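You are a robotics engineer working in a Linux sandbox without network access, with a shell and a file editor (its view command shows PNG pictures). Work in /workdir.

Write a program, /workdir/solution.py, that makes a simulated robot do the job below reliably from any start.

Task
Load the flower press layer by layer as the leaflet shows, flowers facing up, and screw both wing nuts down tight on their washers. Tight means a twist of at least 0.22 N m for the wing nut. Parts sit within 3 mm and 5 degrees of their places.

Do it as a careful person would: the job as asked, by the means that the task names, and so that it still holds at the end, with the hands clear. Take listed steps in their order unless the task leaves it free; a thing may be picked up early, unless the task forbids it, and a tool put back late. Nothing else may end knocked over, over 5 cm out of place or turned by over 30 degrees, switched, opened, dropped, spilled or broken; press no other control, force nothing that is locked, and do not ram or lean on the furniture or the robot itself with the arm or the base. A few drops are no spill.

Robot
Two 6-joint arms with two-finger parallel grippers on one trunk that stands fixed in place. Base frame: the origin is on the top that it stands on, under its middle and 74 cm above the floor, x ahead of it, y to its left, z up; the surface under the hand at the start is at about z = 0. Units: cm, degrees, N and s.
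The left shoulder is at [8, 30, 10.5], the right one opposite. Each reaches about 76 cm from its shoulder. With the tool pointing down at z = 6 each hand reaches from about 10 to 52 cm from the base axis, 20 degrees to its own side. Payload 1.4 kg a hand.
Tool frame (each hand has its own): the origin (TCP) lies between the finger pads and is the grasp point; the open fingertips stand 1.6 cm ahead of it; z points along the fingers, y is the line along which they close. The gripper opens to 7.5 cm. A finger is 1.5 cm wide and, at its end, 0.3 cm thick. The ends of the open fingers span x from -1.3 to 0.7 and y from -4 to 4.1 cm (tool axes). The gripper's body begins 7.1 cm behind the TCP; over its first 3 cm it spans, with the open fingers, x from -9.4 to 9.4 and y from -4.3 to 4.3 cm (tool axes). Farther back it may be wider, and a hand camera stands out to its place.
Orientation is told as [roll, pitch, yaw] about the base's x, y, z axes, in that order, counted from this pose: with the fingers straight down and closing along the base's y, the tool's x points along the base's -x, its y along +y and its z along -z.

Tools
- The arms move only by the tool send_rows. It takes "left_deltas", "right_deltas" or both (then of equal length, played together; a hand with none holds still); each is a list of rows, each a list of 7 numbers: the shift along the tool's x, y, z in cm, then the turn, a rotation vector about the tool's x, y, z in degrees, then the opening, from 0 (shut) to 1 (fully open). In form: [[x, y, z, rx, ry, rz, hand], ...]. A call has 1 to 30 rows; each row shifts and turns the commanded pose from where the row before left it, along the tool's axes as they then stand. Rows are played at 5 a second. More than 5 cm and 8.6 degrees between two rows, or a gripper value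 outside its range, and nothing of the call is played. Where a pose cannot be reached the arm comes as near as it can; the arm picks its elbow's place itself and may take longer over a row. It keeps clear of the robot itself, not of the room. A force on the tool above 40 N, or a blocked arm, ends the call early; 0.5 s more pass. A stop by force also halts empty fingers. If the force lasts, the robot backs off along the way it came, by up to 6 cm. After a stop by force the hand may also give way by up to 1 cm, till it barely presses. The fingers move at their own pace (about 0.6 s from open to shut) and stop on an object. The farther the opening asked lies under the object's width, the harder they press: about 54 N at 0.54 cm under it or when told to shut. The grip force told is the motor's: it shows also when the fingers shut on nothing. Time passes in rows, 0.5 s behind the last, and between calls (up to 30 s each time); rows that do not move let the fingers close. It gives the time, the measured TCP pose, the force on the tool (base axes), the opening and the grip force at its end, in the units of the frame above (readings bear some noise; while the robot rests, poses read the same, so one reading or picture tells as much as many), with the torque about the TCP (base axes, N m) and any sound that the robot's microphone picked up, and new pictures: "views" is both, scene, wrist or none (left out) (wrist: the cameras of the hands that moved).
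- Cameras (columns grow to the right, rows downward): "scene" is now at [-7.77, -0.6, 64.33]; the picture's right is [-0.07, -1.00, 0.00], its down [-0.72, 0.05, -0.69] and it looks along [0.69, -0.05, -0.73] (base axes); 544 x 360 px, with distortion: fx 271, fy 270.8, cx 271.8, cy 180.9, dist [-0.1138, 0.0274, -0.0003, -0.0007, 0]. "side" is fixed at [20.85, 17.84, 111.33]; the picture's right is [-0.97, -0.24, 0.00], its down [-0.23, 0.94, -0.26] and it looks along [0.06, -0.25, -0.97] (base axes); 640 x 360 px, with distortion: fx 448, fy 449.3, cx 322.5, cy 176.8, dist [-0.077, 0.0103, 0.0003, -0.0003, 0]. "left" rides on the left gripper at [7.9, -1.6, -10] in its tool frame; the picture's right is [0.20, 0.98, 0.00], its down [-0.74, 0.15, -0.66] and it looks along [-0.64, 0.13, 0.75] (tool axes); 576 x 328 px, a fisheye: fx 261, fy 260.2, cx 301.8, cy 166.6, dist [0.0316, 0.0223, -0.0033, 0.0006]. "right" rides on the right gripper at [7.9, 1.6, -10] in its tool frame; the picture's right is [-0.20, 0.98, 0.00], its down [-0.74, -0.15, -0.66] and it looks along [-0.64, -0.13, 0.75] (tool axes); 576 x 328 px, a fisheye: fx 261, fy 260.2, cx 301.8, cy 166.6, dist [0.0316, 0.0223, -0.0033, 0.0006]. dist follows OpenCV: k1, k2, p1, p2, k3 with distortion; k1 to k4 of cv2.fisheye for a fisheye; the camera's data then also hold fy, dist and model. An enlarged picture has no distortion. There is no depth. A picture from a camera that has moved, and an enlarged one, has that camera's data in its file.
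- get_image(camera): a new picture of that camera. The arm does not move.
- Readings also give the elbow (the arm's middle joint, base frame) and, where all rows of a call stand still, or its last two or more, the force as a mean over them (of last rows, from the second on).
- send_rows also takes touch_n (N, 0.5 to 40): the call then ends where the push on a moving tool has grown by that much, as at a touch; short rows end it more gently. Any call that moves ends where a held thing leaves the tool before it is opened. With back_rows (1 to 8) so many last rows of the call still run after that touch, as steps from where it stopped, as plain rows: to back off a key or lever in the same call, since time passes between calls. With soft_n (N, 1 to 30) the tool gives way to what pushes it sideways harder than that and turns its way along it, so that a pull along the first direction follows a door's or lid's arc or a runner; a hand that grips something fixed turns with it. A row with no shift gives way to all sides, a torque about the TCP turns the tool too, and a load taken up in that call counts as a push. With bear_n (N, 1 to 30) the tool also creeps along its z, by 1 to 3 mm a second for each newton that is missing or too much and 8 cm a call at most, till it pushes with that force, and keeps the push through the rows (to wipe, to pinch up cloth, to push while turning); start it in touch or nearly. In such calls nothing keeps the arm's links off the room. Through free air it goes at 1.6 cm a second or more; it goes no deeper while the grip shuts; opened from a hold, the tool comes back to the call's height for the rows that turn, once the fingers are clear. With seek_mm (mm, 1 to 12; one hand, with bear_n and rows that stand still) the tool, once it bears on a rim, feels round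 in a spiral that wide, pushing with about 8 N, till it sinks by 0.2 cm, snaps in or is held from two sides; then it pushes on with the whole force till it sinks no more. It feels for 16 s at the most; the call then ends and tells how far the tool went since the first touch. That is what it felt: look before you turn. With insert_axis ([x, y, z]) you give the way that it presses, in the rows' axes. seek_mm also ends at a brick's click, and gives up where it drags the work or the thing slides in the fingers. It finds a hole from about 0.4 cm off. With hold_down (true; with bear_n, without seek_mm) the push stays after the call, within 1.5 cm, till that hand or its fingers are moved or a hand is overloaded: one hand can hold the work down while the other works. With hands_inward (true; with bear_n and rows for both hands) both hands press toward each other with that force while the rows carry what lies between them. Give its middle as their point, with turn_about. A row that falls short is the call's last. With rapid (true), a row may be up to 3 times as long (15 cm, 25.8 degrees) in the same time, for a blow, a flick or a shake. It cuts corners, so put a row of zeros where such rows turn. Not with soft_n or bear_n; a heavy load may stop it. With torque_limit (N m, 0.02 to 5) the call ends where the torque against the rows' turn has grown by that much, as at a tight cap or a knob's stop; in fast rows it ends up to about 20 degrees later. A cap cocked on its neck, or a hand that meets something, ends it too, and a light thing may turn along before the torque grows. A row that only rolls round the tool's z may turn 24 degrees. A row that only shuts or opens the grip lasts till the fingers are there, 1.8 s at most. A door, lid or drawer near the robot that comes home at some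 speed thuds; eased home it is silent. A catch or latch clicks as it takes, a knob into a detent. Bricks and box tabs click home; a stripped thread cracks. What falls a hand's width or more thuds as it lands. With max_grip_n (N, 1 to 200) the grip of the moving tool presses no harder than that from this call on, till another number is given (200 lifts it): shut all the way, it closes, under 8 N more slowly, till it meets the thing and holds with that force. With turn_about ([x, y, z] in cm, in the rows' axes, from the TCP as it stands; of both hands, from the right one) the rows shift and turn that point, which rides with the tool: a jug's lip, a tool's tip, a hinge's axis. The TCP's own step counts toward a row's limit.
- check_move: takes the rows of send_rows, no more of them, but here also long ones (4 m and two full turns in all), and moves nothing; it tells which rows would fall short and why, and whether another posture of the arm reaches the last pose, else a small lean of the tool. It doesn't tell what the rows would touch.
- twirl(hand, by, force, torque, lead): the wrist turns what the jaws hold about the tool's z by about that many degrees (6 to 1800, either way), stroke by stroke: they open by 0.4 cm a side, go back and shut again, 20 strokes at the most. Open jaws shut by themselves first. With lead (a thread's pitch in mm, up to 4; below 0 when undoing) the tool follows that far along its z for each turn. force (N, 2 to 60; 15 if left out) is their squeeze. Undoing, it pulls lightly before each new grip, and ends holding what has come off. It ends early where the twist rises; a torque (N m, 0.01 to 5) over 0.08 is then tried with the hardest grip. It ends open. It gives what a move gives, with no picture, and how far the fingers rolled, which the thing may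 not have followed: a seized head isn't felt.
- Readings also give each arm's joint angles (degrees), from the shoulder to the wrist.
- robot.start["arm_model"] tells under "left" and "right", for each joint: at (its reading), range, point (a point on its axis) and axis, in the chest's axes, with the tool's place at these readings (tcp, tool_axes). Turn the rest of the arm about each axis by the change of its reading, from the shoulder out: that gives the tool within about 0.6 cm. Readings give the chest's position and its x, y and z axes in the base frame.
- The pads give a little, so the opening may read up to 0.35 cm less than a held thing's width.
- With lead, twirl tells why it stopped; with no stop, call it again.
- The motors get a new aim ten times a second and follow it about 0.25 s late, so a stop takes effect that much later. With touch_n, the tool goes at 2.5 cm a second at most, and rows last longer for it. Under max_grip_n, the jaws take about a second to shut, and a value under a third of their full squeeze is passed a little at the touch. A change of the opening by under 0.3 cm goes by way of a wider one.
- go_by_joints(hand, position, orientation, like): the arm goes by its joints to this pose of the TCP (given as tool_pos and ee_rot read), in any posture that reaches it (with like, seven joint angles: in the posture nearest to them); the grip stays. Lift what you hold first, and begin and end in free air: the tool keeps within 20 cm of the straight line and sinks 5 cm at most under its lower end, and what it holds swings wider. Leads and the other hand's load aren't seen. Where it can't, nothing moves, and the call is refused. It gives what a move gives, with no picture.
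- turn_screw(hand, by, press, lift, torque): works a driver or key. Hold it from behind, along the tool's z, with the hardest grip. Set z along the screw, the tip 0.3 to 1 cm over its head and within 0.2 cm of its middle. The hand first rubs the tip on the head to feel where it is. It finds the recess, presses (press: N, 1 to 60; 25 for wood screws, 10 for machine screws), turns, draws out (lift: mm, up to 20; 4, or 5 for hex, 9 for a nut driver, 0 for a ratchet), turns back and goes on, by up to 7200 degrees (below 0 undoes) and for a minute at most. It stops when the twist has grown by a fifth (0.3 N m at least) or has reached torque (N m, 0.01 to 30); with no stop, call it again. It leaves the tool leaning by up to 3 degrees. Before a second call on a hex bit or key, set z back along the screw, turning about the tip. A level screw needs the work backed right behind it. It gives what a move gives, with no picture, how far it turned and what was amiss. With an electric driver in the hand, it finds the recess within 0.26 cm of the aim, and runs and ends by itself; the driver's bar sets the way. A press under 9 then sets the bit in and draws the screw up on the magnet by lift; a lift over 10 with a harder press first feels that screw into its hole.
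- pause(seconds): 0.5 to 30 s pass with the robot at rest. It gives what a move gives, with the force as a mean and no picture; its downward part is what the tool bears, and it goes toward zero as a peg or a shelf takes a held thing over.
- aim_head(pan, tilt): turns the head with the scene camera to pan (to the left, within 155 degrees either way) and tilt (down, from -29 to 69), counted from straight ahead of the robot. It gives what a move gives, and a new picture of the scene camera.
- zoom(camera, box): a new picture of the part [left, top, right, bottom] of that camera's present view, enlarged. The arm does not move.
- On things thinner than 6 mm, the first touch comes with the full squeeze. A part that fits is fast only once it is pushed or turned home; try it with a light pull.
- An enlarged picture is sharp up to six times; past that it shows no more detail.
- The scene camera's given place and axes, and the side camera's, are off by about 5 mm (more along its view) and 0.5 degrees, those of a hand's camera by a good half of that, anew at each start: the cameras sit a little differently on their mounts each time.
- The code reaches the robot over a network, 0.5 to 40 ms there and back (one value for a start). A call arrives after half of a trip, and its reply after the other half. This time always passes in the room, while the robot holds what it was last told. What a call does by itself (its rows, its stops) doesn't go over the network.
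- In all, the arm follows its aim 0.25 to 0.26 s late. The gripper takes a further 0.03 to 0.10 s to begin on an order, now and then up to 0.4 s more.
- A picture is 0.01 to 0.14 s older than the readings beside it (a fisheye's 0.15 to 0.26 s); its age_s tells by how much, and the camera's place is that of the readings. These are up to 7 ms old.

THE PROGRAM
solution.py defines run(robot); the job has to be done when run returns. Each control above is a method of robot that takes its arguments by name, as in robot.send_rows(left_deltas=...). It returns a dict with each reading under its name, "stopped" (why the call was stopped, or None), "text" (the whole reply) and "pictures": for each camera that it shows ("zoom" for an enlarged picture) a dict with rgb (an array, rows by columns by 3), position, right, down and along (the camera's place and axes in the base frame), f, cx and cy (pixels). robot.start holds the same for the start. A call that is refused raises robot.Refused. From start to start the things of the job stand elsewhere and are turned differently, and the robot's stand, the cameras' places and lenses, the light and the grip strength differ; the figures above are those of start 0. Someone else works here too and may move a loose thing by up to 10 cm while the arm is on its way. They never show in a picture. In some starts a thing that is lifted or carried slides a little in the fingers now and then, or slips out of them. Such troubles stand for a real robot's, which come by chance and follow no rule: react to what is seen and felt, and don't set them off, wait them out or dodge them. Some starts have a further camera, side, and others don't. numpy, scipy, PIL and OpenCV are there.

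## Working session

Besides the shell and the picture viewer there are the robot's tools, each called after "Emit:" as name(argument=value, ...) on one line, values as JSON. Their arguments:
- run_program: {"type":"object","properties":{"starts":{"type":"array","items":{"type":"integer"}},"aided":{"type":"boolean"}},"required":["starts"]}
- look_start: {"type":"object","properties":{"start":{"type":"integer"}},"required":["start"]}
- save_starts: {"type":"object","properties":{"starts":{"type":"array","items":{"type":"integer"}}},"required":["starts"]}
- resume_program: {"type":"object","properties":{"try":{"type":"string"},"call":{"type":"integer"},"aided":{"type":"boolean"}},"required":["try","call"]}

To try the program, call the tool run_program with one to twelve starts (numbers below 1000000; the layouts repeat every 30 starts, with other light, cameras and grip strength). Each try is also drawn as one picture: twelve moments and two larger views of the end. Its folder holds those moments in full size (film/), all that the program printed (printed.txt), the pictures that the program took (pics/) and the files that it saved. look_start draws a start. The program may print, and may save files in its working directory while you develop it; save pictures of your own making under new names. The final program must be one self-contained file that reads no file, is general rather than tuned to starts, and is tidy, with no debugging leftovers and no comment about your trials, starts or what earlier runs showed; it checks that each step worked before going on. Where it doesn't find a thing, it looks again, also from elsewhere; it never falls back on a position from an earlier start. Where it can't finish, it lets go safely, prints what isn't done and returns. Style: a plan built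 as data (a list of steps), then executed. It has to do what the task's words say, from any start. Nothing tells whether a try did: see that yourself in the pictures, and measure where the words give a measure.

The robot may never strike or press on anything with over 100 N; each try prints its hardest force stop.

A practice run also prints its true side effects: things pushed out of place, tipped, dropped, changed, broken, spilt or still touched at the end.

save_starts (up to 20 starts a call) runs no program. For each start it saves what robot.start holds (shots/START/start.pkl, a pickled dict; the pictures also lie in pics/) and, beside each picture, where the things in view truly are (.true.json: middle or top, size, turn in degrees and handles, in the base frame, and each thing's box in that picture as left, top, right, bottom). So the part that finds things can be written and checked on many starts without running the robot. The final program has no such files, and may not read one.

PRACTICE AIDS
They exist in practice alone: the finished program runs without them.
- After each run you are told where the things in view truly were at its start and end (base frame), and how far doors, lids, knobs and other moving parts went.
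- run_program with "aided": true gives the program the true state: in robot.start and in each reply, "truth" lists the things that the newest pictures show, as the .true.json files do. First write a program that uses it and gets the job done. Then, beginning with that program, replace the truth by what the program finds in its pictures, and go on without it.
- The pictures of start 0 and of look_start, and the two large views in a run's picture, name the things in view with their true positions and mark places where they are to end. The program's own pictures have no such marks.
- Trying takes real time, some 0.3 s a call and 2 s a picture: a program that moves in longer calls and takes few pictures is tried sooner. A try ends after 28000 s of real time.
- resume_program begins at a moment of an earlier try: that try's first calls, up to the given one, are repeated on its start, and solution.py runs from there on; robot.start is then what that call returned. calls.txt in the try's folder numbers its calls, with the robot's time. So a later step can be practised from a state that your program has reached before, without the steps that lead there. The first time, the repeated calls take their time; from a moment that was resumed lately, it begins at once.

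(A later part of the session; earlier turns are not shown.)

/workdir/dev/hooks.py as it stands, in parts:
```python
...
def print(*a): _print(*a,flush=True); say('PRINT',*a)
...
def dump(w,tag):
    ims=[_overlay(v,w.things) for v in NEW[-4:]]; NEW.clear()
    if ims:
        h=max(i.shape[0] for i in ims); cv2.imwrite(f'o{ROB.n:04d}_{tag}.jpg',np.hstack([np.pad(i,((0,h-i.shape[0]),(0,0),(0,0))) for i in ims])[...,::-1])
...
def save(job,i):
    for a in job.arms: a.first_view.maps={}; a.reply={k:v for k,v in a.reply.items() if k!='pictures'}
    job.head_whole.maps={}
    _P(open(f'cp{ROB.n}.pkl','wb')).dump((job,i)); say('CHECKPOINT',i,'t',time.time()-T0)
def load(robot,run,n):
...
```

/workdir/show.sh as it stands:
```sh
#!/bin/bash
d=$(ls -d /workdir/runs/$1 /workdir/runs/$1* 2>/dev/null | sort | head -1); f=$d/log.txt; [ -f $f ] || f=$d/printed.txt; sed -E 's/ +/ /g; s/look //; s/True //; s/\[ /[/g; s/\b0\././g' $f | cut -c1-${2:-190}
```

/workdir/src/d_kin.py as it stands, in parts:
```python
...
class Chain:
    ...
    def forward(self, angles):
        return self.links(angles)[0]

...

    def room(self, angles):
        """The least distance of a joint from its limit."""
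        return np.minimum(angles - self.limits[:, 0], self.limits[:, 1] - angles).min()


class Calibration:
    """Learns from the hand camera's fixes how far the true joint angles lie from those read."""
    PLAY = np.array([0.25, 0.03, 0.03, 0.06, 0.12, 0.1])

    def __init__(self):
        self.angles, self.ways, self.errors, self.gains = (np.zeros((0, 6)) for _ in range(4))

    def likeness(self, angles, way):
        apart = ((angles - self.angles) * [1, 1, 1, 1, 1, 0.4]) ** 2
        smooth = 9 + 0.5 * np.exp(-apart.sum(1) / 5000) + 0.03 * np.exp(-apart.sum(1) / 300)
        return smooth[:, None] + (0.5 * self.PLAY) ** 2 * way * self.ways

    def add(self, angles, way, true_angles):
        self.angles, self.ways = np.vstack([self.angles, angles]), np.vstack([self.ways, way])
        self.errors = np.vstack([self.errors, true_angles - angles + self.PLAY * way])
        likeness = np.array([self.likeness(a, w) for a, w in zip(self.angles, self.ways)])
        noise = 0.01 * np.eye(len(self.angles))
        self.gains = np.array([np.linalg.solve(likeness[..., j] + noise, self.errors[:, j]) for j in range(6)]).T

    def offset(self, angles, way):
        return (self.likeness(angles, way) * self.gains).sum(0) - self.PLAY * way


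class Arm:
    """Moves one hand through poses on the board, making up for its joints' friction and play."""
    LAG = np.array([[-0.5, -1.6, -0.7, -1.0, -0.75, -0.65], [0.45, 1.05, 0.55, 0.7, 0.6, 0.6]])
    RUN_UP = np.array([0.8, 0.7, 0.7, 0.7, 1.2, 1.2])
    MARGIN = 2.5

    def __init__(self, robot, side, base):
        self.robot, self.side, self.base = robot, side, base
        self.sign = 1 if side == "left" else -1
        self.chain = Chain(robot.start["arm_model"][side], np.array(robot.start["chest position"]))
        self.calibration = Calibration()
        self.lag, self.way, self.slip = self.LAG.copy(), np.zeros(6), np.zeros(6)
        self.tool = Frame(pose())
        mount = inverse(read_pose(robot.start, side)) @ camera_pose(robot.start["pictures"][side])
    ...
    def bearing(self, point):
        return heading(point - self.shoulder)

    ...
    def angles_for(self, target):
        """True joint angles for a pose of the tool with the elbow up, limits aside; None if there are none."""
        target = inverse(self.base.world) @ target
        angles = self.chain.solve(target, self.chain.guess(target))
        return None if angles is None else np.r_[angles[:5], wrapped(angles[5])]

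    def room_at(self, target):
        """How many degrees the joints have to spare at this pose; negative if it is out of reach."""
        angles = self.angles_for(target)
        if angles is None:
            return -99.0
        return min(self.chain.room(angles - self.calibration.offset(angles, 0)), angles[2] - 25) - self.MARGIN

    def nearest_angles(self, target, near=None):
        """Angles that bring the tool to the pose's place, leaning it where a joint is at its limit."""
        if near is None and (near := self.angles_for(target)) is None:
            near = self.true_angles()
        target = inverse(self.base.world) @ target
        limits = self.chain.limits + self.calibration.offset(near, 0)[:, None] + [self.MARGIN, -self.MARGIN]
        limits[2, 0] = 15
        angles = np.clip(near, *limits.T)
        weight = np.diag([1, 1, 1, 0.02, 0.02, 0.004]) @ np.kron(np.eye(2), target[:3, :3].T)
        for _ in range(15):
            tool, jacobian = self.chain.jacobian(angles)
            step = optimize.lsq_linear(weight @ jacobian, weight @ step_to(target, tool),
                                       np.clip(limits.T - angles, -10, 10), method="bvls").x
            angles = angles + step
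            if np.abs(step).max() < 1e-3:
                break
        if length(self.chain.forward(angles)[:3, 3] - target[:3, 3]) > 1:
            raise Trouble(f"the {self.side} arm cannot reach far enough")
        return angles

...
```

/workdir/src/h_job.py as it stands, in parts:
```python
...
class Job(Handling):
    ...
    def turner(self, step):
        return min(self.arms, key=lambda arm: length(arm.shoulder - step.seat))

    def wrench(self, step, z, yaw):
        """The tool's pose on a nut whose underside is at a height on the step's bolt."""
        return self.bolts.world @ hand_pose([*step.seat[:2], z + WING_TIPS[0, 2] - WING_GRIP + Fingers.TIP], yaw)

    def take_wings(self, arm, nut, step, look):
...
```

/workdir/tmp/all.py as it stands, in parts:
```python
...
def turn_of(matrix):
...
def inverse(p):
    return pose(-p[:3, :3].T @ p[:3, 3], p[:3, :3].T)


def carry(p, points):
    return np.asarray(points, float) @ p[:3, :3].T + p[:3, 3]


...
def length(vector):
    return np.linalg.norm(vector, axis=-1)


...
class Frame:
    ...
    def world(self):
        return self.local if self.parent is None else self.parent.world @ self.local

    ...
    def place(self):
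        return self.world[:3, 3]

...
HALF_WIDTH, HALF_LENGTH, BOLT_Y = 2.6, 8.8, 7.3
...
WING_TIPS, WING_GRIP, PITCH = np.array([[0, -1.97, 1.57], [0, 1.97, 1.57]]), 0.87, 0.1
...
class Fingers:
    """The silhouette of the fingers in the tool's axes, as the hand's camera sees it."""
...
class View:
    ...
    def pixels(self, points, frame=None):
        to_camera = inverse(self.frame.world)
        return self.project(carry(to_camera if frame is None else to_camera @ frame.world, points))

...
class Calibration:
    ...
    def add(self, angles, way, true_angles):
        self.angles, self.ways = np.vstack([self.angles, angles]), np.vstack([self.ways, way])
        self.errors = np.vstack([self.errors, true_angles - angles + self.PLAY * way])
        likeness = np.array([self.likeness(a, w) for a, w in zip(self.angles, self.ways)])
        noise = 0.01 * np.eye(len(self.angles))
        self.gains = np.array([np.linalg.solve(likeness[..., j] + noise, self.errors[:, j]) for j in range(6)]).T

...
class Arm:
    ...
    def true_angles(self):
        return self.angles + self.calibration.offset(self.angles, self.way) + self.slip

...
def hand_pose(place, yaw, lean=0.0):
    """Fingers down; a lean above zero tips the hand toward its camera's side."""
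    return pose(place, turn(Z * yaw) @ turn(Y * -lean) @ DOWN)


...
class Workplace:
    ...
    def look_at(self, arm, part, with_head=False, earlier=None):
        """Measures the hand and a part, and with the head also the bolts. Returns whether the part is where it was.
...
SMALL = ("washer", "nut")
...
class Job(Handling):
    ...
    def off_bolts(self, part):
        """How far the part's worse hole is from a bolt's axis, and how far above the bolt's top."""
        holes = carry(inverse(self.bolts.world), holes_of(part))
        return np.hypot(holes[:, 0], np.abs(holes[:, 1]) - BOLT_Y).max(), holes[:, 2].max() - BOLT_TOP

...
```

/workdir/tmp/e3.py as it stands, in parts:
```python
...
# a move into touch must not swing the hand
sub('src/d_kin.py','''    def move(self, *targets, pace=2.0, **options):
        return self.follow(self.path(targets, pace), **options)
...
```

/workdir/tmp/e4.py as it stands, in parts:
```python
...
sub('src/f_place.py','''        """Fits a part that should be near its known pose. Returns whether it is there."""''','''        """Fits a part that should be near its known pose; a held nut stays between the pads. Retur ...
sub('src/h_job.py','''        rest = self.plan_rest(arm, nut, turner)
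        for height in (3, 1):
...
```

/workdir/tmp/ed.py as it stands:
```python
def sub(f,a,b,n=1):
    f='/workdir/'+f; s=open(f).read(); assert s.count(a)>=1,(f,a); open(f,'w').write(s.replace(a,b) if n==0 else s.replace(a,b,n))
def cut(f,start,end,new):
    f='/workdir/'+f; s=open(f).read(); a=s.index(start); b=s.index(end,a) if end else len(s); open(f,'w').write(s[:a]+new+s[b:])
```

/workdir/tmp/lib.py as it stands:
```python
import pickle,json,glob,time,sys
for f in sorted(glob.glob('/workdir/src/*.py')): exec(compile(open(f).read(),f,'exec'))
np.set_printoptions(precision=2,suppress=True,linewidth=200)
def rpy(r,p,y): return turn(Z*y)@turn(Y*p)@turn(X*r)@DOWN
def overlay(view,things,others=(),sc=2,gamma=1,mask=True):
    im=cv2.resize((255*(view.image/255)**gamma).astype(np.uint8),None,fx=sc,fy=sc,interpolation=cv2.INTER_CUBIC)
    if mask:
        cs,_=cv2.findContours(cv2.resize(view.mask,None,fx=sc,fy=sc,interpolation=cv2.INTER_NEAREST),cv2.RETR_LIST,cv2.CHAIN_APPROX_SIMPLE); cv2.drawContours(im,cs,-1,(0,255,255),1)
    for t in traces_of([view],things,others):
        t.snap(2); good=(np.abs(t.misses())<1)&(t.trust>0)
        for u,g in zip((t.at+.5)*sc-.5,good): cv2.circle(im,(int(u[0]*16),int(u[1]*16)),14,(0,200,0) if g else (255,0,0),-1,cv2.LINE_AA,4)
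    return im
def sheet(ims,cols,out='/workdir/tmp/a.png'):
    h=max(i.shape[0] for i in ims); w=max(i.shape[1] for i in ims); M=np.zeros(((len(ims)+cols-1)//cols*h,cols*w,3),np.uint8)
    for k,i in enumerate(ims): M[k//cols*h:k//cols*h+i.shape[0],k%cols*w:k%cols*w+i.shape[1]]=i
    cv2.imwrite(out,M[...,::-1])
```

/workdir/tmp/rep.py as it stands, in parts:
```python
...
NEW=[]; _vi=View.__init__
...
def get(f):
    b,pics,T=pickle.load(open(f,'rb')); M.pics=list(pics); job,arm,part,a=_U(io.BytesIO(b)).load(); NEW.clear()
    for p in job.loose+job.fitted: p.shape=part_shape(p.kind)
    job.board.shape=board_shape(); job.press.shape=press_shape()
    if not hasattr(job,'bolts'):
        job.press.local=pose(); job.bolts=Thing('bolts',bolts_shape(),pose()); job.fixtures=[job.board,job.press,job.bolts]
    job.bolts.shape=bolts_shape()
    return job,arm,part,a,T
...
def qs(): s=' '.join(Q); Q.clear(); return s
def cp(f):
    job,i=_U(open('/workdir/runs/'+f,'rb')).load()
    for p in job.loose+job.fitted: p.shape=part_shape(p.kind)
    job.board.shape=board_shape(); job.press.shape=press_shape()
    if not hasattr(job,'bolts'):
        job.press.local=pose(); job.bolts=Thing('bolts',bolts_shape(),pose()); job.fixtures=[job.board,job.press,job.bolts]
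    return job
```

```bash
cd /workdir && cat > tmp/b3.py <<'E'
exec(open('/workdir/tmp/rep.py').read())
rows=[]
for d in sorted(glob.glob('/workdir/runs/03[35]_start*')):
    for f in sorted(glob.glob(d+'/look*.pkl')):
        job,arm,part,a,T=get(f)
        if arm.aim[3]>79 and arm.in_step and arm.way[3]!=0:
            rows.append([int(d.split('start')[1]),arm.sign,arm.aim[3],arm.angles[3],arm.true_angles()[3],arm.way[3],arm.angles[5],arm.angles[2]])
rows=np.array(rows); np.save('/workdir/tmp/j4.npy',rows)
for s in np.unique(rows[:,:2],axis=0):
    r=rows[(rows[:,:2]==s).all(1)]; r=r[r[:,5]>0]
    if len(r) and r[:,2].max()>83:
        r=r[np.argsort(-r[:,2])][:4]
        print(s,'off',(r[:,4]-r[:,3]).mean().round(1),' '.join(f'{a:.1f}/{a-b:.1f}/j6={c:.0f}' for a,b,c in r[:,[2,3,6]]))
E
python3 tmp/b3.py
```

```text
[ 0. -1.] off -3.0 86.7/0.6/j6=81 86.3/0.5/j6=-61 83.6/0.5/j6=60
[7. 1.] off 5.4 84.0/1.0/j6=76
[14. -1.] off -2.2 84.0/0.2/j6=71
[14.  1.] off -3.5 86.3/0.8/j6=78
[19. -1.] off 1.1 83.6/1.2/j6=80
[25. -1.] off 2.3 83.2/0.6/j6=-43 81.6/1.2/j6=86
[32. -1.] off -0.4 86.1/0.7/j6=89 86.1/0.4/j6=-81 82.0/0.6/j6=67
[34. -1.] off -1.6 84.4/0.9/j6=72
[34.  1.] off 3.5 83.2/0.0/j6=80
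[36. -1.] off -5.2 84.9/0.8/j6=65
[36.  1.] off -0.9 86.1/0.5/j6=78 85.9/0.4/j6=81
[38.  1.] off 0.4 86.6/0.0/j6=66 83.8/0.6/j6=76
[39.  1.] off -4.5 86.1/0.7/j6=74
[40.  1.] off 0.2 86.1/0.3/j6=80
[41.  1.] off -0.7 86.3/0.7/j6=80 86.3/0.8/j6=80 86.2/1.0/j6=66 85.7/0.8/j6=45
[43.  1.] off 0.2 86.8/0.5/j6=66 86.5/1.4/j6=59 86.5/1.0/j6=64 85.1/0.9/j6=75
[45. -1.] off 8.6 86.7/2.1/j6=-62 86.7/3.3/j6=22 85.3/1.7/j6=22
[45.  1.] off -0.5 86.4/0.9/j6=89
[46.  1.] off -4.4 86.0/0.6/j6=78 85.9/0.4/j6=77
[48.  1.] off -9.2 87.5/1.0/j6=79 87.2/0.5/j6=79 86.1/0.8/j6=79 86.0/1.4/j6=51
[52. -1.] off -5.0 86.3/0.7/j6=71
[52.  1.] off 4.5 84.6/0.3/j6=77
[59.  1.] off -4.5 86.3/0.5/j6=76 86.1/0.9/j6=67
[79. -1.] off 1.6 83.8/0.8/j6=79 79.6/1.0/j6=60
```

```bash
cd /workdir && cat > tmp/x1.py <<'E'
from ed import *
sub('src/d_kin.py','''    def room_at(self, target):
        """How many degrees the joints have to spare at this pose; negative if it is out of reach."""
        angles = self.angles_for(target)
        if angles is None:
            return -99.0
        return min(self.chain.room(angles - self.calibration.offset(angles, 0)), angles[2] - 25) - self.MARGIN
''','''    def limits_near(self, angles):
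        """The least and greatest true angles to ask for: both they and their readings must stay in range."""
        (low, high), offset = self.chain.limits.T, self.calibration.offset(angles, 0)
        limits = np.array([low + np.maximum(offset, -1), high + np.minimum(offset, 1)]) + [[self.MARGIN], [-self.MARGIN]]
        limits[0, 2] = self.STRAIGHTEST
        return limits

    def room_at(self, target):
        """How many degrees the joints have to spare at this pose; negative if it is out of reach."""
        angles = self.angles_for(target)
        return -99.0 if angles is None else ((self.limits_near(angles) - angles) * [[-1], [1]]).min()
''')
sub('src/d_kin.py','''        limits = self.chain.limits + self.calibration.offset(near, 0)[:, None] + [self.MARGIN, -self.MARGIN]
        limits[2, 0] = 15
        angles = np.clip(near, *limits.T)
''','''        limits = self.limits_near(near)
        angles = np.clip(near, *limits)
''')
sub('src/d_kin.py','np.clip(limits.T - angles, -10, 10)','np.clip(limits - angles, -10, 10)')
sub('src/d_kin.py','    MARGIN = 2.5\n','    MARGIN, STRAIGHTEST = 2.5, 27\n')
cut('src/d_kin.py','''
    def room(self, angles):''','''

class Calibration''','')
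E
cd tmp && python3 x1.py && cd .. && sed -n 50,62p src/d_kin.py; cat > tmp/b1.py <<'E'
exec(open('/workdir/tmp/rep.py').read())
job=cp('035_start45/cp425.pkl')
step=job.remaining[0]
arm=job.arms[1]; b=arm.bearing(step.seat)
for off in (5,-9):
  arm.calibration.offset=lambda a,w:np.array([0,0,0,off,0,0.])
  for z in (10.3,12.8):
    for lean in (0,4,8,12):
        o=[]
        for d in (-112,-90,-45,0,45,90,110):
            p=hand_pose([0,-7.3,z],b+d,lean); j=arm.nearest_angles(p); q=arm.base.world@arm.chain.forward(j); e=turn_of((inverse(p)@q)[:3,:3])
            o.append(f'{e[0]:4.1f},{e[1]:4.1f},{e[2]:4.1f}({j[2]:.0f})')
        print(off,z,f'{lean:2d}',' '.join(o))
E
python3 tmp/b1.py
```

```text
        wrist = carry(target, [-4.5, 0, -16]) - self.points[0]
        angles = np.array([heading(wrist) * np.sign(self.axes[0, 2]), 25, 85, 65, 90, 0])
        tool, _, axes = self.links(angles)
        angles[5] = wrapped(heading(target[:3, 1]) - heading(tool[:3, 1])) * np.sign(axes[5, 2])
        return angles


class Calibration:
    """Learns from the hand camera's fixes how far the true joint angles lie from those read."""
    PLAY = np.array([0.25, 0.03, 0.03, 0.06, 0.12, 0.1])

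    def __init__(self):
        self.angles, self.ways, self.errors, self.gains = (np.zeros((0, 6)) for _ in range(4))
5 10.3  0  0.0, 0.0,-0.0(64) -0.0,-0.0, 0.0(56) -1.7,-1.7, 4.7(45) -0.0,-4.6, 0.0(41)  1.7,-1.7,-4.7(45) -0.0, 0.0,-0.0(56) -0.0, 0.0, 0.0(64)
5 10.3  4 -0.0,-0.0,-0.0(61)  0.0,-0.0,-0.0(56)  0.0, 0.0, 0.0(45) -0.0,-0.6, 0.0(41) -0.0, 0.0, 0.0(45)  0.0,-0.0,-0.0(56)  0.0,-0.0, 0.0(61)
5 10.3  8 -0.1, 0.1, 0.2(58)  0.0, 0.0,-0.0(56)  0.0, 0.0,-0.0(52) -0.0, 0.0,-0.0(50)  0.0,-0.0, 0.0(52)  0.0, 0.0, 0.0(56)  0.0, 0.0,-0.1(58)
5 10.3 12 -1.5, 0.7, 2.8(59)  0.0, 0.0,-0.0(56) -0.0, 0.0, 0.0(59) -0.0, 0.0,-0.0(60) -0.0, 0.0, 0.0(59)  0.0, 0.0, 0.0(56)  1.3, 0.6,-2.5(59)
5 12.8  0 -0.4, 0.2, 0.8(58) -1.9, 0.0, 4.2(54) -3.9,-3.8,10.6(46)  0.0,-8.2, 0.0(41)  3.9,-3.8,-10.6(46)  1.9, 0.0,-4.2(54)  0.5, 0.2,-1.0(58)
5 12.8  4 -1.6, 0.7, 3.2(59) -2.0, 0.0, 4.3(54) -2.2,-2.1, 6.0(45) -0.0,-4.2, 0.0(41)  2.2,-2.1,-6.0(45)  2.0, 0.0,-4.3(54)  1.7, 0.7,-3.3(58)
5 12.8  8 -3.0, 1.3, 5.5(59) -2.1, 0.1, 4.5(54) -0.4,-0.4, 1.2(45) -0.0,-0.2, 0.0(41)  0.4,-0.4,-1.2(45)  2.1, 0.1,-4.5(54)  2.9, 1.2,-5.4(59)
5 12.8 12 -4.5, 2.1, 5.0(59) -2.2, 0.1, 4.7(55)  0.0,-0.0,-0.0(50) -0.0,-0.0,-0.0(52) -0.0,-0.0, 0.0(50)  2.2, 0.1,-4.7(55)  4.2, 1.8,-6.9(59)
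-9 10.3  0 -2.2, 0.9, 3.7(70) -3.7, 0.0, 6.8(66) -4.9,-4.9,10.9(59)  0.0,-9.3, 0.2(54)  4.9,-4.9,-10.9(59)  3.7, 0.0,-6.8(66)  2.3, 0.9,-4.0(70)
-9 10.3  4 -3.5, 1.5, 5.6(70) -3.8, 0.1, 6.8(66) -3.1,-3.1, 7.3(58) -0.0,-5.3, 0.0(54)  3.1,-3.1,-7.3(58)  3.8, 0.1,-6.8(66)  3.5, 1.4,-5.7(70)
-9 10.3  8 -4.9, 2.2, 6.4(71) -3.8, 0.1, 6.9(66) -1.4,-1.3, 3.1(57) -0.0,-1.3, 0.0(54)  1.4,-1.3,-3.1(57)  3.8, 0.1,-6.9(66)  4.8, 1.9,-7.3(70)
-9 10.3 12 -6.4, 3.0, 5.4(70) -4.0, 0.2, 7.0(67) -0.0, 0.0, 0.0(59) -0.0, 0.0,-0.0(60) -0.0, 0.0, 0.0(59)  4.0, 0.2,-7.0(67)  6.1, 2.6,-7.3(70)
-9 12.8  0 -5.2, 2.1, 7.7(71) -6.9, 0.1,10.9(67) -8.2,-6.8, 8.7(58)  0.7,-12.8, 3.6(53)  7.6,-7.0,-12.3(59)  6.9, 0.1,-10.9(67)  5.4, 2.0,-8.0(70)
-9 12.8  4 -6.6, 2.8, 7.8(71) -7.0, 0.1,11.0(67) -5.4,-5.3,11.7(59)  0.0,-8.8, 0.1(53)  5.4,-5.3,-11.7(59)  7.0, 0.1,-11.0(67)  6.6, 2.6,-9.1(70)
-9 12.8  8 -8.0, 3.6, 6.9(70) -7.1, 0.2,11.0(67) -3.6,-3.5, 8.3(58) -0.0,-4.8, 0.0(53)  3.6,-3.5,-8.3(58)  7.1, 0.2,-11.0(67)  7.9, 3.2,-8.8(70)
-9 12.8 12 -9.5, 4.4, 6.1(70) -7.2, 0.3,11.0(67) -1.8,-1.8, 4.2(58) -0.0,-0.8, 0.0(53)  1.8,-1.8,-4.2(58)  7.2, 0.3,-11.0(67)  9.3, 3.9,-7.9(70)
```

```bash
cd /workdir && cat > tmp/x2.py <<'E'
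from ed import *
sub('src/h_job.py','''        """The tool's pose on a nut whose underside is at a height on the step's bolt."""
        return self.bolts.world @ hand_pose([*step.seat[:2], z + WING_TIPS[0, 2] - WING_GRIP + Fingers.TIP], yaw)
''','''        """The tool's pose on a nut whose underside is at a height on the step's bolt. It leans to reach a far one."""
        lean = np.clip(3 * (length(self.turner(step).shoulder - step.seat) - 41), 0, 8)
        return self.bolts.world @ hand_pose([*step.seat[:2], z + WING_TIPS[0, 2] - WING_GRIP + Fingers.TIP], yaw, lean)
''')
E
cd tmp && python3 x2.py; cd ..; ./show.sh 035_start79 220 | grep -v -e CHECK -e calib -e found -e barred | sed -E 's/o\[([.0-9]+) [0-9. ]+\]/o\1/g; s/([0-9]\.[0-9]{2})[0-9]+/\1/g; s/ \]/]/g' | awk '{k=substr($1,2)+0} k>=300 && k<=640' | grep -e bolt.\\[ -e STEP -e PRINT -e ' mv' | cut -c1-170 | tail -62
```

```text
[326] mv r [-.01 7.28 10.29] -52 F [3.2 3. 1.3] T .05 gap 3.86
[332] mv r [.01 7.19 10.41] -52 F [3.6 2.1 1.1] T .06 gap 3.86
[338] r nut o.84 m0.89 o.7 tool [.06 -.01 -.03 .1 .09 -.07] part [.03 7.29 8.11] tilt .75 bolt [.02 -.39] err [.04 -.01 -.01] press [.01 -.03 -.13]
[341] mv r [-.03 7.3 10.22] -52 F [2.9 3.4 2.4] T .07 gap 3.86
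[347] mv r [-.04 7.29 10.31] -52 F [2.7 3.3 2.8] T .06 gap 3.86
[353] mv r [.03 7.18 10.09] -52 F [2.7 2.7 1.2] T .08 gap 3.83
[359] r nut o.8 m0.87 o.64 tool [.07 .01 -.05 .02 .27 .08] part [.07 7.25 7.97] tilt .83 bolt [.04 -.53] err [.08 .05 .05] press [.01 -.03 -.13]
[362] mv r [. 7.25 10.11] -52 F [2.5 3.3 .4] T .07 gap 3.83
[368] mv r [.09 7.2 10.04] -52 F [2.6 3.6 2.8] T .03 gap 3.83
[374] mv r [.01 7.18 10.01] -53 F [4.1 3. 1.9] T .07 gap 3.83
[380] r nut o.7 o.7 m0.87 o.65 tool [.08 .03 -.06 .07 .28 .13] part [.07 7.24 7.81] tilt .8 bolt [.06 -.69] err [.09 .04 -.01] press [.01 -.03 -.13]
[383] mv r [.05 7.14 9.91] -52 F [2.3 1.8 .6] T .1 gap 3.83
[389] mv r [-.03 7.13 10.03] -52 F [2.3 2.1 2.4] T .09 gap 3.83
[394] mv r [.05 7.36 9.79] -252 F [.4 1. 1.7] T -.09 gap 3.83
[399] r nut o.87 m0.74 o.67 tool [.12 .03 .03 .3 .43 -.12] part [.15 7.33 7.63] tilt .5 bolt [.13 -.87] err [.06 .12 .01] press [.01 -.03 -.13]
[399] STEP screw_on nut clock 334.0 749.0
[410] mv r [-17.93 -3.13 3.48] -60 F [1.4 -2.3 7.3] T .0 gap .0
[411] mv r [-20.02 -4.08 4.15] -61 F [2.1 1.2 3.1] T .03 gap .0
[412] mv r [-21.38 -5. 6.15] -60 F [. -.5 -2.2] T .02 gap .0
[413] PRINT screw_on nut: the nut leans on something
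[441] mv r [-18.06 -3.32 3.46] -60 F [1.2 .2 1.9] T .01 gap .0
[442] mv r [-21.44 -5.42 3.58] -60 F [2.6 .8 .5] T .03 gap .0
[443] mv r [-21.53 -5.51 6.07] -60 F [.2 -1.2 -.8] T -.04 gap .0
[444] PRINT screw_on nut: the nut cannot be taken where it lies
[463] mv r [-22.19 -5.9 1.69] 0 F [2.2 -3.2 8.6] T -.06 gap 5.08
[468] r nut o.88 m0.51 m0.78 o.74 tool [.08 .08 .08 .08 -.25 -.06] part [-21.85 -4.45 4.33] tilt 95.63 bolt [22.04 -4.17] err [.04 .06 .02] press [.01 -.03 -.13]
[475] r nut o.85 m0.81 o.67 tool [-.03 .27 .18 .82 .35 -.26] part [-7.13 -12.73 5.88] tilt 95.47 bolt [8.95 -2.62] err [-.06 -.05 -.02] press [.01 -.03 -.13]
[481] r nut o.78 m0.8 o.68 tool [.02 -. -.02 -.25 -.05 .18] part [-6.94 -12.95 3.73] tilt 95.66 bolt [8.93 -4.77] err [-.06 -.08 .02] press [.01 -.03 -.13]
[482] mv r [-8.07 -12.67 3.57] -104 F [.3 .2 5.8] T -.03 gap 2.9
[498] mv r [-8.58 -13.48 3.53] 17 F [-.5 .6 2.8] T -.03 gap 5.71
[503] r nut o.88 m0.81 o.77 tool [-.07 -.01 .02 -.11 .23 .] part [-7. -13.08 5.71] tilt 90.18 bolt [9.03 -2.79] err [-.12 -.01 .01] press [.02 -.07 -.11]
[514] r nut o.88 m0.84 o.83 tool [.5 -.38 -.28 .76 -.62 -.03] part [-14.98 -6.29 4.54] tilt 7.5 bolt [15.02 -3.96] err [-.07 .02 .1] press [.02 -.07 -.11]
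[519] r nut o.86 m0.84 o.85 tool [.02 -.03 .03 -.03 -.09 -.05] part [-15.32 -6.06 3.14] tilt 7.94 bolt [15.38 -5.36] err [-.09 .06 .11] press [.02 -.07 -.11]
[520] mv r [-15.97 -5.81 3.7] -211 F [.9 -.5 3.9] T .02 gap 3.8
[535] mv r [-15.26 -6.26 4.05] -16 F [.1 1.3 .7] T -.05 gap 5.78
[542] r nut o.69 o.68 m0.89 o.72 tool [.15 .15 -.03 -.18 .45 .05] part [.12 -7.27 9.89] tilt 1.06 bolt [.21 1.39] err [.13 .15 .06] press [-.02 -.09 -.24]
[548] r nut o.69 o.69 m0.86 o.61 tool [-.03 -.1 -.01 .1 -.02 .02] part [-.1 -7.49 8.88] tilt .22 bolt [.12 .38] err [.1 .01 .16] press [-.02 -.09 -.24]
[553] r nut o.67 o.67 m0.86 o.6 tool [.02 -.01 .01 .03 .06 -.04] part [.02 -7.37 8.89] tilt .29 bolt [.08 .39] err [.12 -.07 .07] press [-.03 -.09 -.26]
[557] r nut o.71 o.71 m0.84 o.67 tool [-.01 .12 -.02 -.09 . .05] part [-.15 -7.27 8.97] tilt .12 bolt [.15 .47] err [.05 .13 .14] press [-.03 -.09 -.26]
[558] mv r [-.11 -7.23 10.66] -253 F [.4 2.2 9.] T -.01 gap 3.86
[561] r nut o.67 o.67 m0.85 o.61 tool [.01 -.13 .07 .14 -.07 -.02] part [-.1 -7.47 8.59] tilt .11 bolt [.09 .09] err [.1 -.07 .07] press [-.03 -.09 -.26]
[566] r nut o.7 o.7 m0.86 o.72 tool [.01 .14 -.07 -.17 .08 .02] part [.02 -7.32 10.02] tilt .63 bolt [.08 1.52] err [.12 .09 .1] press [-.02 -.03 -.25]
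[570] r nut o.71 o.71 m0.87 o.61 tool [-.02 -.12 -. .14 -.05 -.02] part [-.1 -7.47 8.92] tilt .37 bolt [.15 .42] err [.1 .02 .1] press [-.02 -.03 -.25]
[575] r nut o.74 o.74 m0.85 o.62 tool [.02 .03 . -.09 .02 -.01] part [-.01 -7.3 9.08] tilt .31 bolt [.06 .58] err [.09 -.01 .06] press [-.03 -.03 -.26]
[579] r nut o.71 o.71 m0.86 o.69 tool [-.02 .07 .03 -.09 -.01 .13] part [-.04 -7.32 9.06] tilt .29 bolt [.06 .56] err [.06 .09 .13] press [-.05 -.04 -.34]
[580] mv r [-.12 -7.27 10.66] -253 F [-.4 1.4 9.8] T .05 gap 3.86
[583] r nut o.68 o.68 m0.86 o.61 tool [.04 -.11 .07 .12 -.09 -.14] part [-.07 -7.49 8.59] tilt .15 bolt [.15 .09] err [.03 .01 .06] press [-.05 -.04 -.34]
[588] r nut o.7 o.69 m0.88 o.73 tool [-. .11 -.07 -.12 .17 -.01] part [-.16 -7.28 9.91] tilt .3 bolt [.03 1.41] err [.05 .12 .09] press [-.09 -.01 -.47]
[593] r nut o.72 o.72 m0.85 o.63 tool [-.05 -.1 -. .18 -.18 -.03] part [-.2 -7.36 8.94] tilt .41 bolt [.07 .44] err [-. -.07 .12] press [-.09 -.01 -.47]
[599] r nut o.68 o.68 m0.83 o.6 tool [.03 .01 .01 -.05 .11 .08] part [-.13 -7.27 8.91] tilt .23 bolt [.06 .41] err [.07 .04 .08] press [-.1 -.02 -.48]
[600] mv r [-.16 -7.2 10.71] -253 F [.4 2.3 4.1] T -.02 gap 3.86
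[603] r nut o.67 o.67 m0.85 o.61 tool [-.04 -.01 .03 -. -.15 -.04] part [-.18 -7.32 8.6] tilt .64 bolt [.02 .1] err [.01 -.02 .08] press [-.1 -.02 -.48]
[608] r nut o.7 o.7 m0.89 o.74 tool [.05 .13 -.04 -.12 .12 -.04] part [-.21 -7.17 9.91] tilt .25 bolt [.1 1.41] err [.09 .13 .09] press [-.09 .04 -.47]
[612] r nut o.7 o.7 m0.85 o.67 tool [-.02 -.01 -.02 -.03 .02 .03] part [-.13 -7.25 9.] tilt .19 bolt [.02 .5] err [.07 .05 .08] press [-.09 .04 -.46]
[613] mv r [-.25 -7.21 10.71] -253 F [1.2 1.8 4.1] T -.01 gap 3.86
[616] r nut o.68 o.68 m0.86 o.63 tool [-.01 -.12 .04 .13 -.1 .05] part [-.24 -7.43 8.61] tilt .63 bolt [.2 .11] err [.05 -.04 .08] press [-.09 .04 -.46]
[621] r nut o.7 o.7 m0.86 o.74 tool [.06 .09 -.04 -.16 .21 .] part [-.16 -7.09 9.94] tilt .25 bolt [.2 1.44] err [.14 .11 .12] press [-.09 .01 -.46]
[627] r nut o.71 o.71 m0.85 o.66 tool [-.04 .05 -.01 .09 -.1 .03] part [-.15 -7.23 8.99] tilt .02 bolt [.06 .49] err [.05 .07 .07] press [-.09 .01 -.48]
[628] mv r [-.15 -7.22 10.66] -253 F [.5 1.1 8.8] T -.07 gap 3.86
[631] r nut o.68 o.68 m0.85 o.62 tool [.06 -.15 .07 .13 .05 .01] part [-.08 -7.46 8.58] tilt .36 bolt [.19 .08] err [.12 -.07 .06] press [-.09 .01 -.48]
[632] PRINT screw_on nut: the nut does not go over the bolt
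[634] mv r [-15.1 -6.36 4.19] -16 F [.2 -.1 1.1] T .01 gap 3.86
```

```bash
cd /workdir && cat > tmp/b4.py <<'E'
exec(open('/workdir/tmp/rep.py').read())
ims=[]
for n in (542,553,608):
    job,arm,part,a,T=get(f'/workdir/runs/035_start79/look{n:04d}.pkl')
    job.look_at(arm,part,*a); print(n,qs(),[t['centre'] for t in T if t['name'] in('press base','press washer','press plate')],job.c)
    for v in NEW[-3:]:
        im=overlay(v,job.things,job.things,sc=1); ims.append(cv2.resize(im,None,fx=400/im.shape[0],fy=400/im.shape[0])[:, :700])
    print([v.size for v in NEW])
sheet([cv2.resize(i,None,fx=.8,fy=.8) if 0 else i[:,max(0,i.shape[1]//2-240):i.shape[1]//2+240] for i in ims],3)
E
python3 tmp/b4.py
```

```text
542 o0.69 o0.69 m0.88 o0.72 [[37.5, -13.2, 6.8], [37.6, -5.8, 7.5], [37.6, -20.3, 7.5], [37.6, -13.1, 5.1]] [ 37.5 -13.    0. ]
[array([576, 328]), array([576, 576]), array([544, 358])]
553 o0.67 o0.68 m0.83 o0.6 [[37.5, -13.2, 6.8], [37.6, -5.8, 7.5], [37.6, -20.3, 7.5], [37.6, -13.1, 5.1]] [ 37.5 -13.    0. ]
[array([576, 328]), array([576, 576]), array([544, 358])]
608 o0.71 o0.71 m0.88 o0.74 [[37.5, -13.2, 6.8], [37.6, -5.8, 7.5], [37.6, -20.3, 7.5], [37.6, -13.1, 5.1]] [ 37.5 -13.    0. ]
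[array([576, 328]), array([576, 576]), array([544, 358])]
```

View /workdir/tmp/a.png

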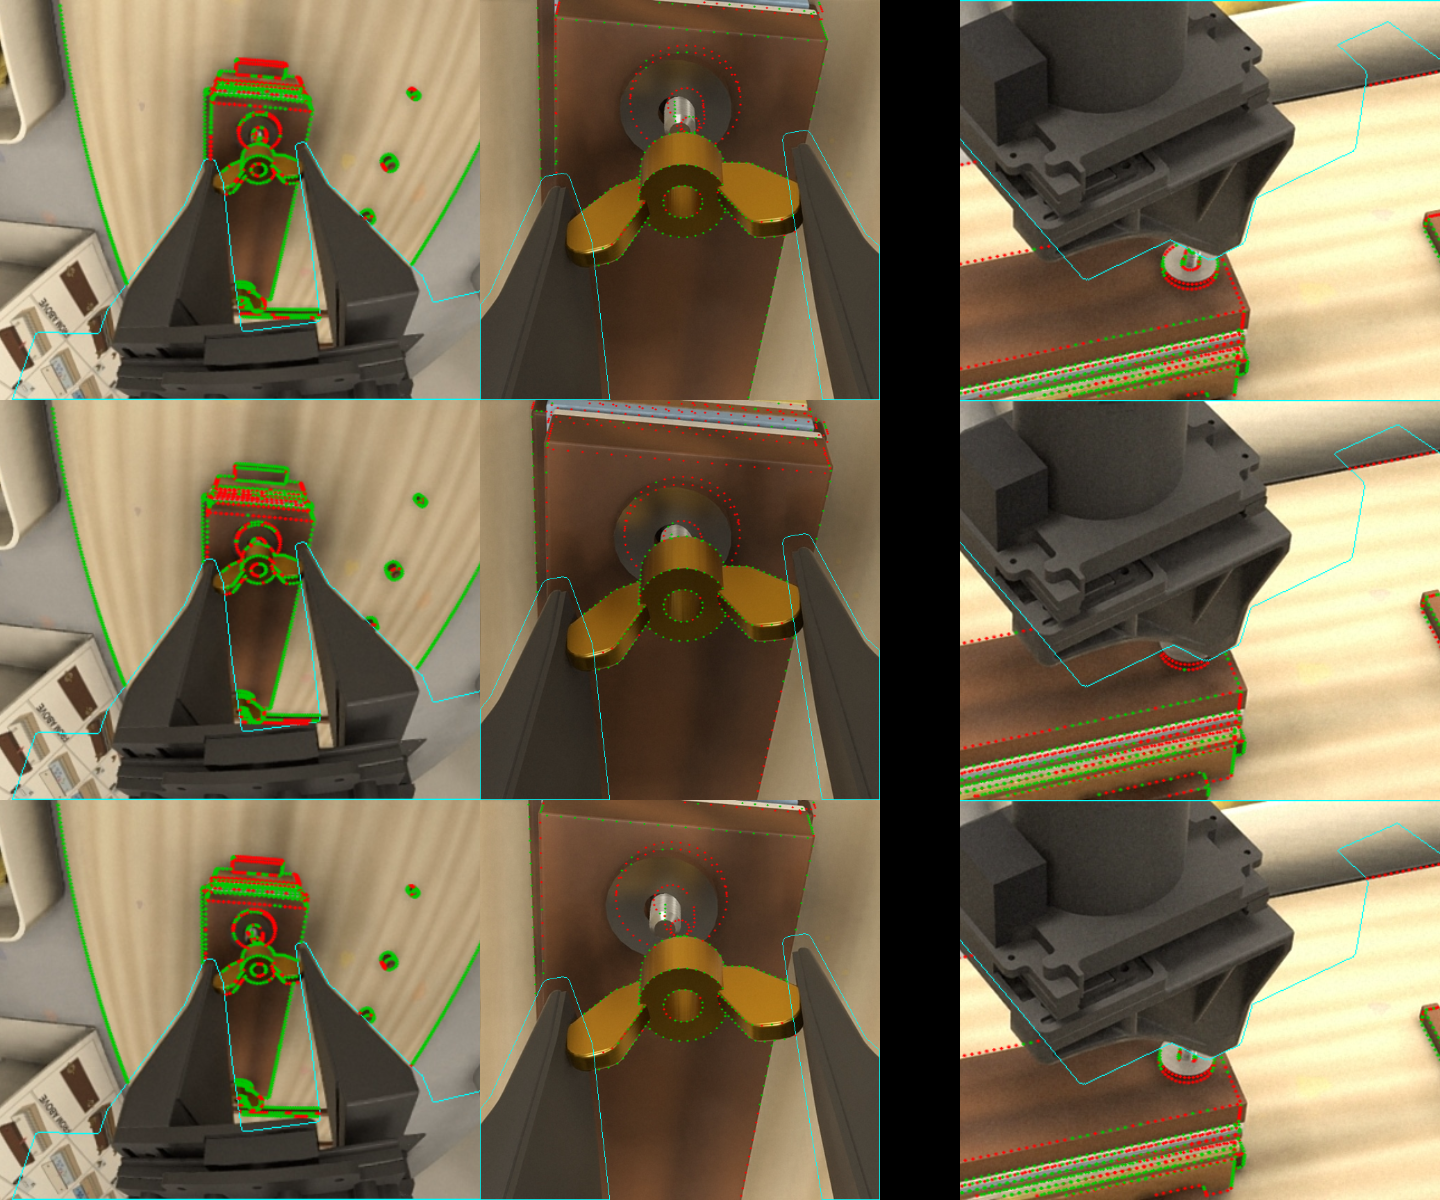

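```bash
cd /workdir && cat > tmp/b5.py <<'E'
exec(open('/workdir/tmp/rep.py').read())
L=[]
for d in sorted(glob.glob('/workdir/runs/03[35]_start*')):
    for f in sorted(glob.glob(d+'/look*.pkl')):
        job,arm,part,a,T=get(f)
        if part.kind in SMALL and part.parent is arm.tool and a and a[0]:
            s,h=job.off_bolts(part)
            if s<0.8 and 0.2<h<2: L.append((f,part.kind,h))
pickle.dump(L,open('/workdir/tmp/bl.pkl','wb')); print(len(L),sum(l[1]=='nut' for l in L))
E
python3 tmp/b5.py; cat > tmp/b6.py <<'E'
exec(open('/workdir/tmp/rep.py').read())
L=pickle.load(open('/workdir/tmp/bl.pkl','rb'))
kind,lo,hi=sys.argv[1],float(sys.argv[2]),float(sys.argv[3])
seen=set(); ims=[]
for f,k,h in L:
    key=f.split('/')[-2]
    if k!=kind or not lo<h<hi or key in seen: continue
    seen.add(key)
    job,arm,part,a,T=get(f); job.look_at(arm,part,*a); v=NEW[-2]
    c=v.pixels(carry(job.bolts.world,[0,np.sign(part.place[1])*BOLT_Y,8.2])).astype(int)
    im=overlay(v,[job.bolts],job.things,sc=2,mask=False); c=np.clip(c*2,120,1030)
    im=im[c[1]-120:c[1]+120,c[0]-120:c[0]+120].copy(); cv2.putText(im,key[-2:]+' '+f[-8:-4],(2,14),0,.5,(255,255,0),1); ims.append(im)
sheet(ims[:24],6)
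E
python3 tmp/b6.py nut 0.2 0.8
```

```text
420 220
```

View /workdir/tmp/a.png

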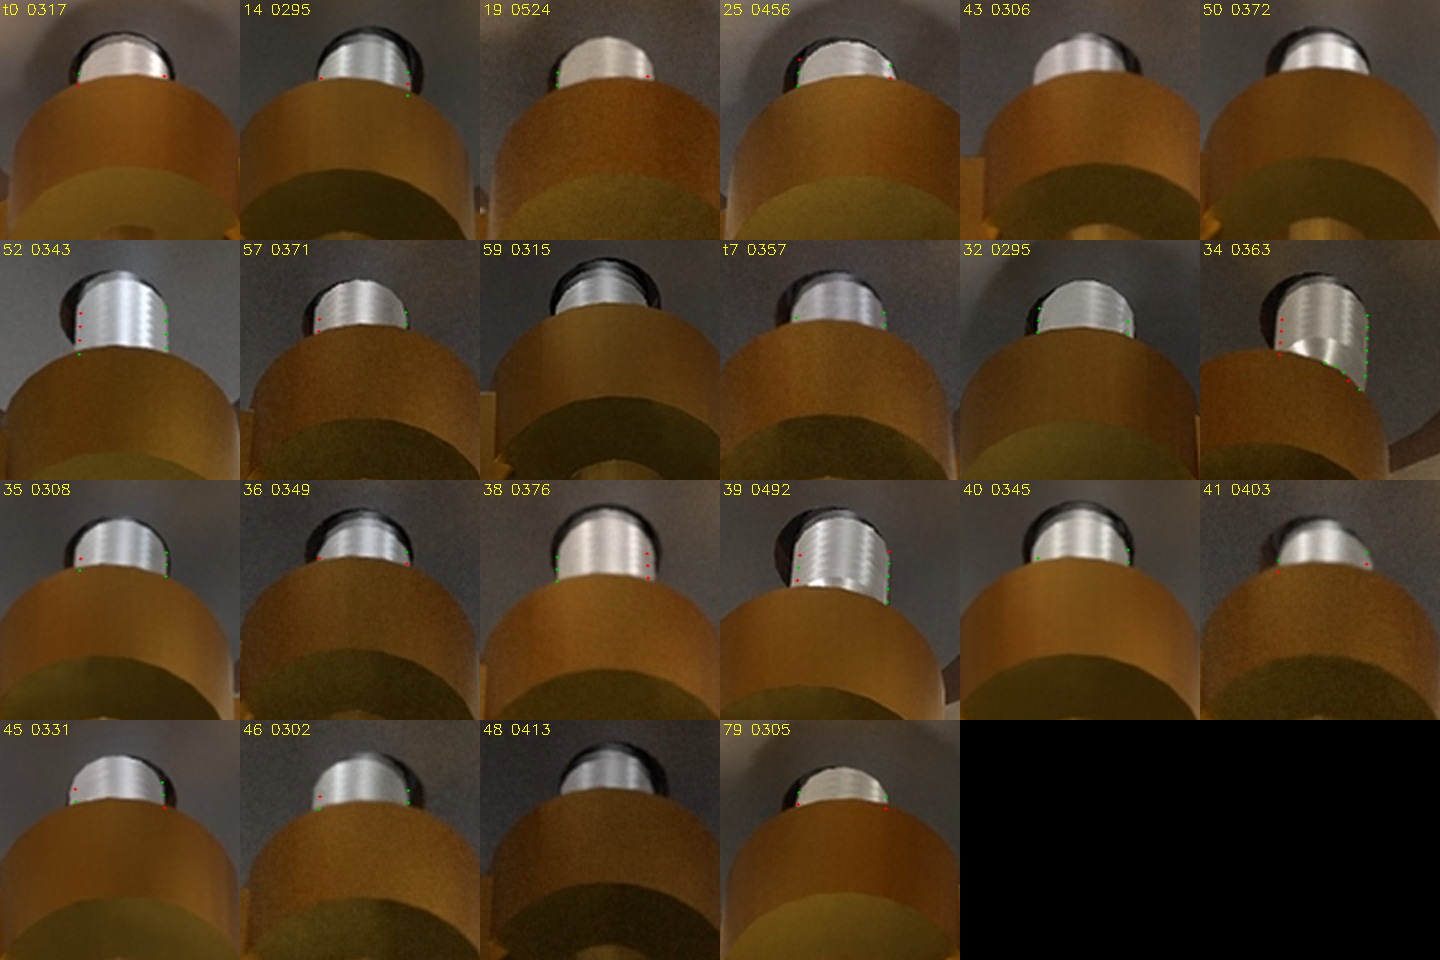

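```bash
cd /workdir && sed -i 's/im=overlay(v,\[job.bolts\],job.things,sc=2,mask=False); c=np.clip(c\*2,120,1030)/im=overlay(v,[job.bolts],job.things,sc=1,mask=False); c=np.clip(c,90,480)/; s/c\[1\]-120:c\[1\]+120,c\[0\]-120:c\[0\]+120/c[1]-90:c[1]+90,c[0]-90:c[0]+90/; s/sheet(ims\[:24\],6)/sheet(ims[:24],8,sys.argv[4])/' tmp/b6.py && python3 tmp/b6.py washer 0.2 0.8 tmp/m0.png && python3 tmp/b6.py washer 1.0 2 tmp/m1.png && python3 -c "
import cv2,numpy as np
cv2.imwrite('tmp/a.png',np.vstack([cv2.imread('tmp/m0.png'),cv2.imread('tmp/m1.png')]))"; for d in runs/03[35]_start*; do echo -n "$(basename $d | cut -c10-): "; grep -E 'look . (washer|nut)|mv |STEP' $d/log.txt | awk '/STEP/{if(k)printf "%s%d ",k,n; k=($4=="washer")?"w":($3=="screw_on"?"n":""); n=0} /look/{ if (match($0,/bolt \[ *[0-9.]+ +[0-9.]+ *\]/)) {s=substr($0,RSTART+6,RLENGTH-7); split(s,a," "); if(a[1]<0.8&&a[2]>1.1&&a[2]<2) n++}} END{print k n}'; done | paste -sd' '
```

```text
0: w1 w1 n1 n1 0 14: w1 w1 n1 n0 0 19: w3 w1 n1 n0 25: w1 w1 n1 n1 0 41: w9 43: w1 w1 n1 n1 0 48: w0 50: w1 w1 n1 n1 0 52: w1 w2 n0 n1 0 57: w1 w2 n0 n1 0 59: w1 w1 n1 n1 0 7: w0 w1 n1 n1 0 32: w1 w1 n1 n1 0 34: w1 w2 n1 n1 0 35: w1 w1 n0 n1 0 36: w2 w1 n1 n1 0 38: w1 w1 n1 n1 0 39: w4 w3 n1 n1 0 40: w1 w1 n1 n1 0 41: w1 w1 n1 n1 0 45: w1 w2 n1 n1 46: w1 w1 n1 n1 0 48: w3 w1 n1 n1 0 79: w0 w1 n1 n35
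```

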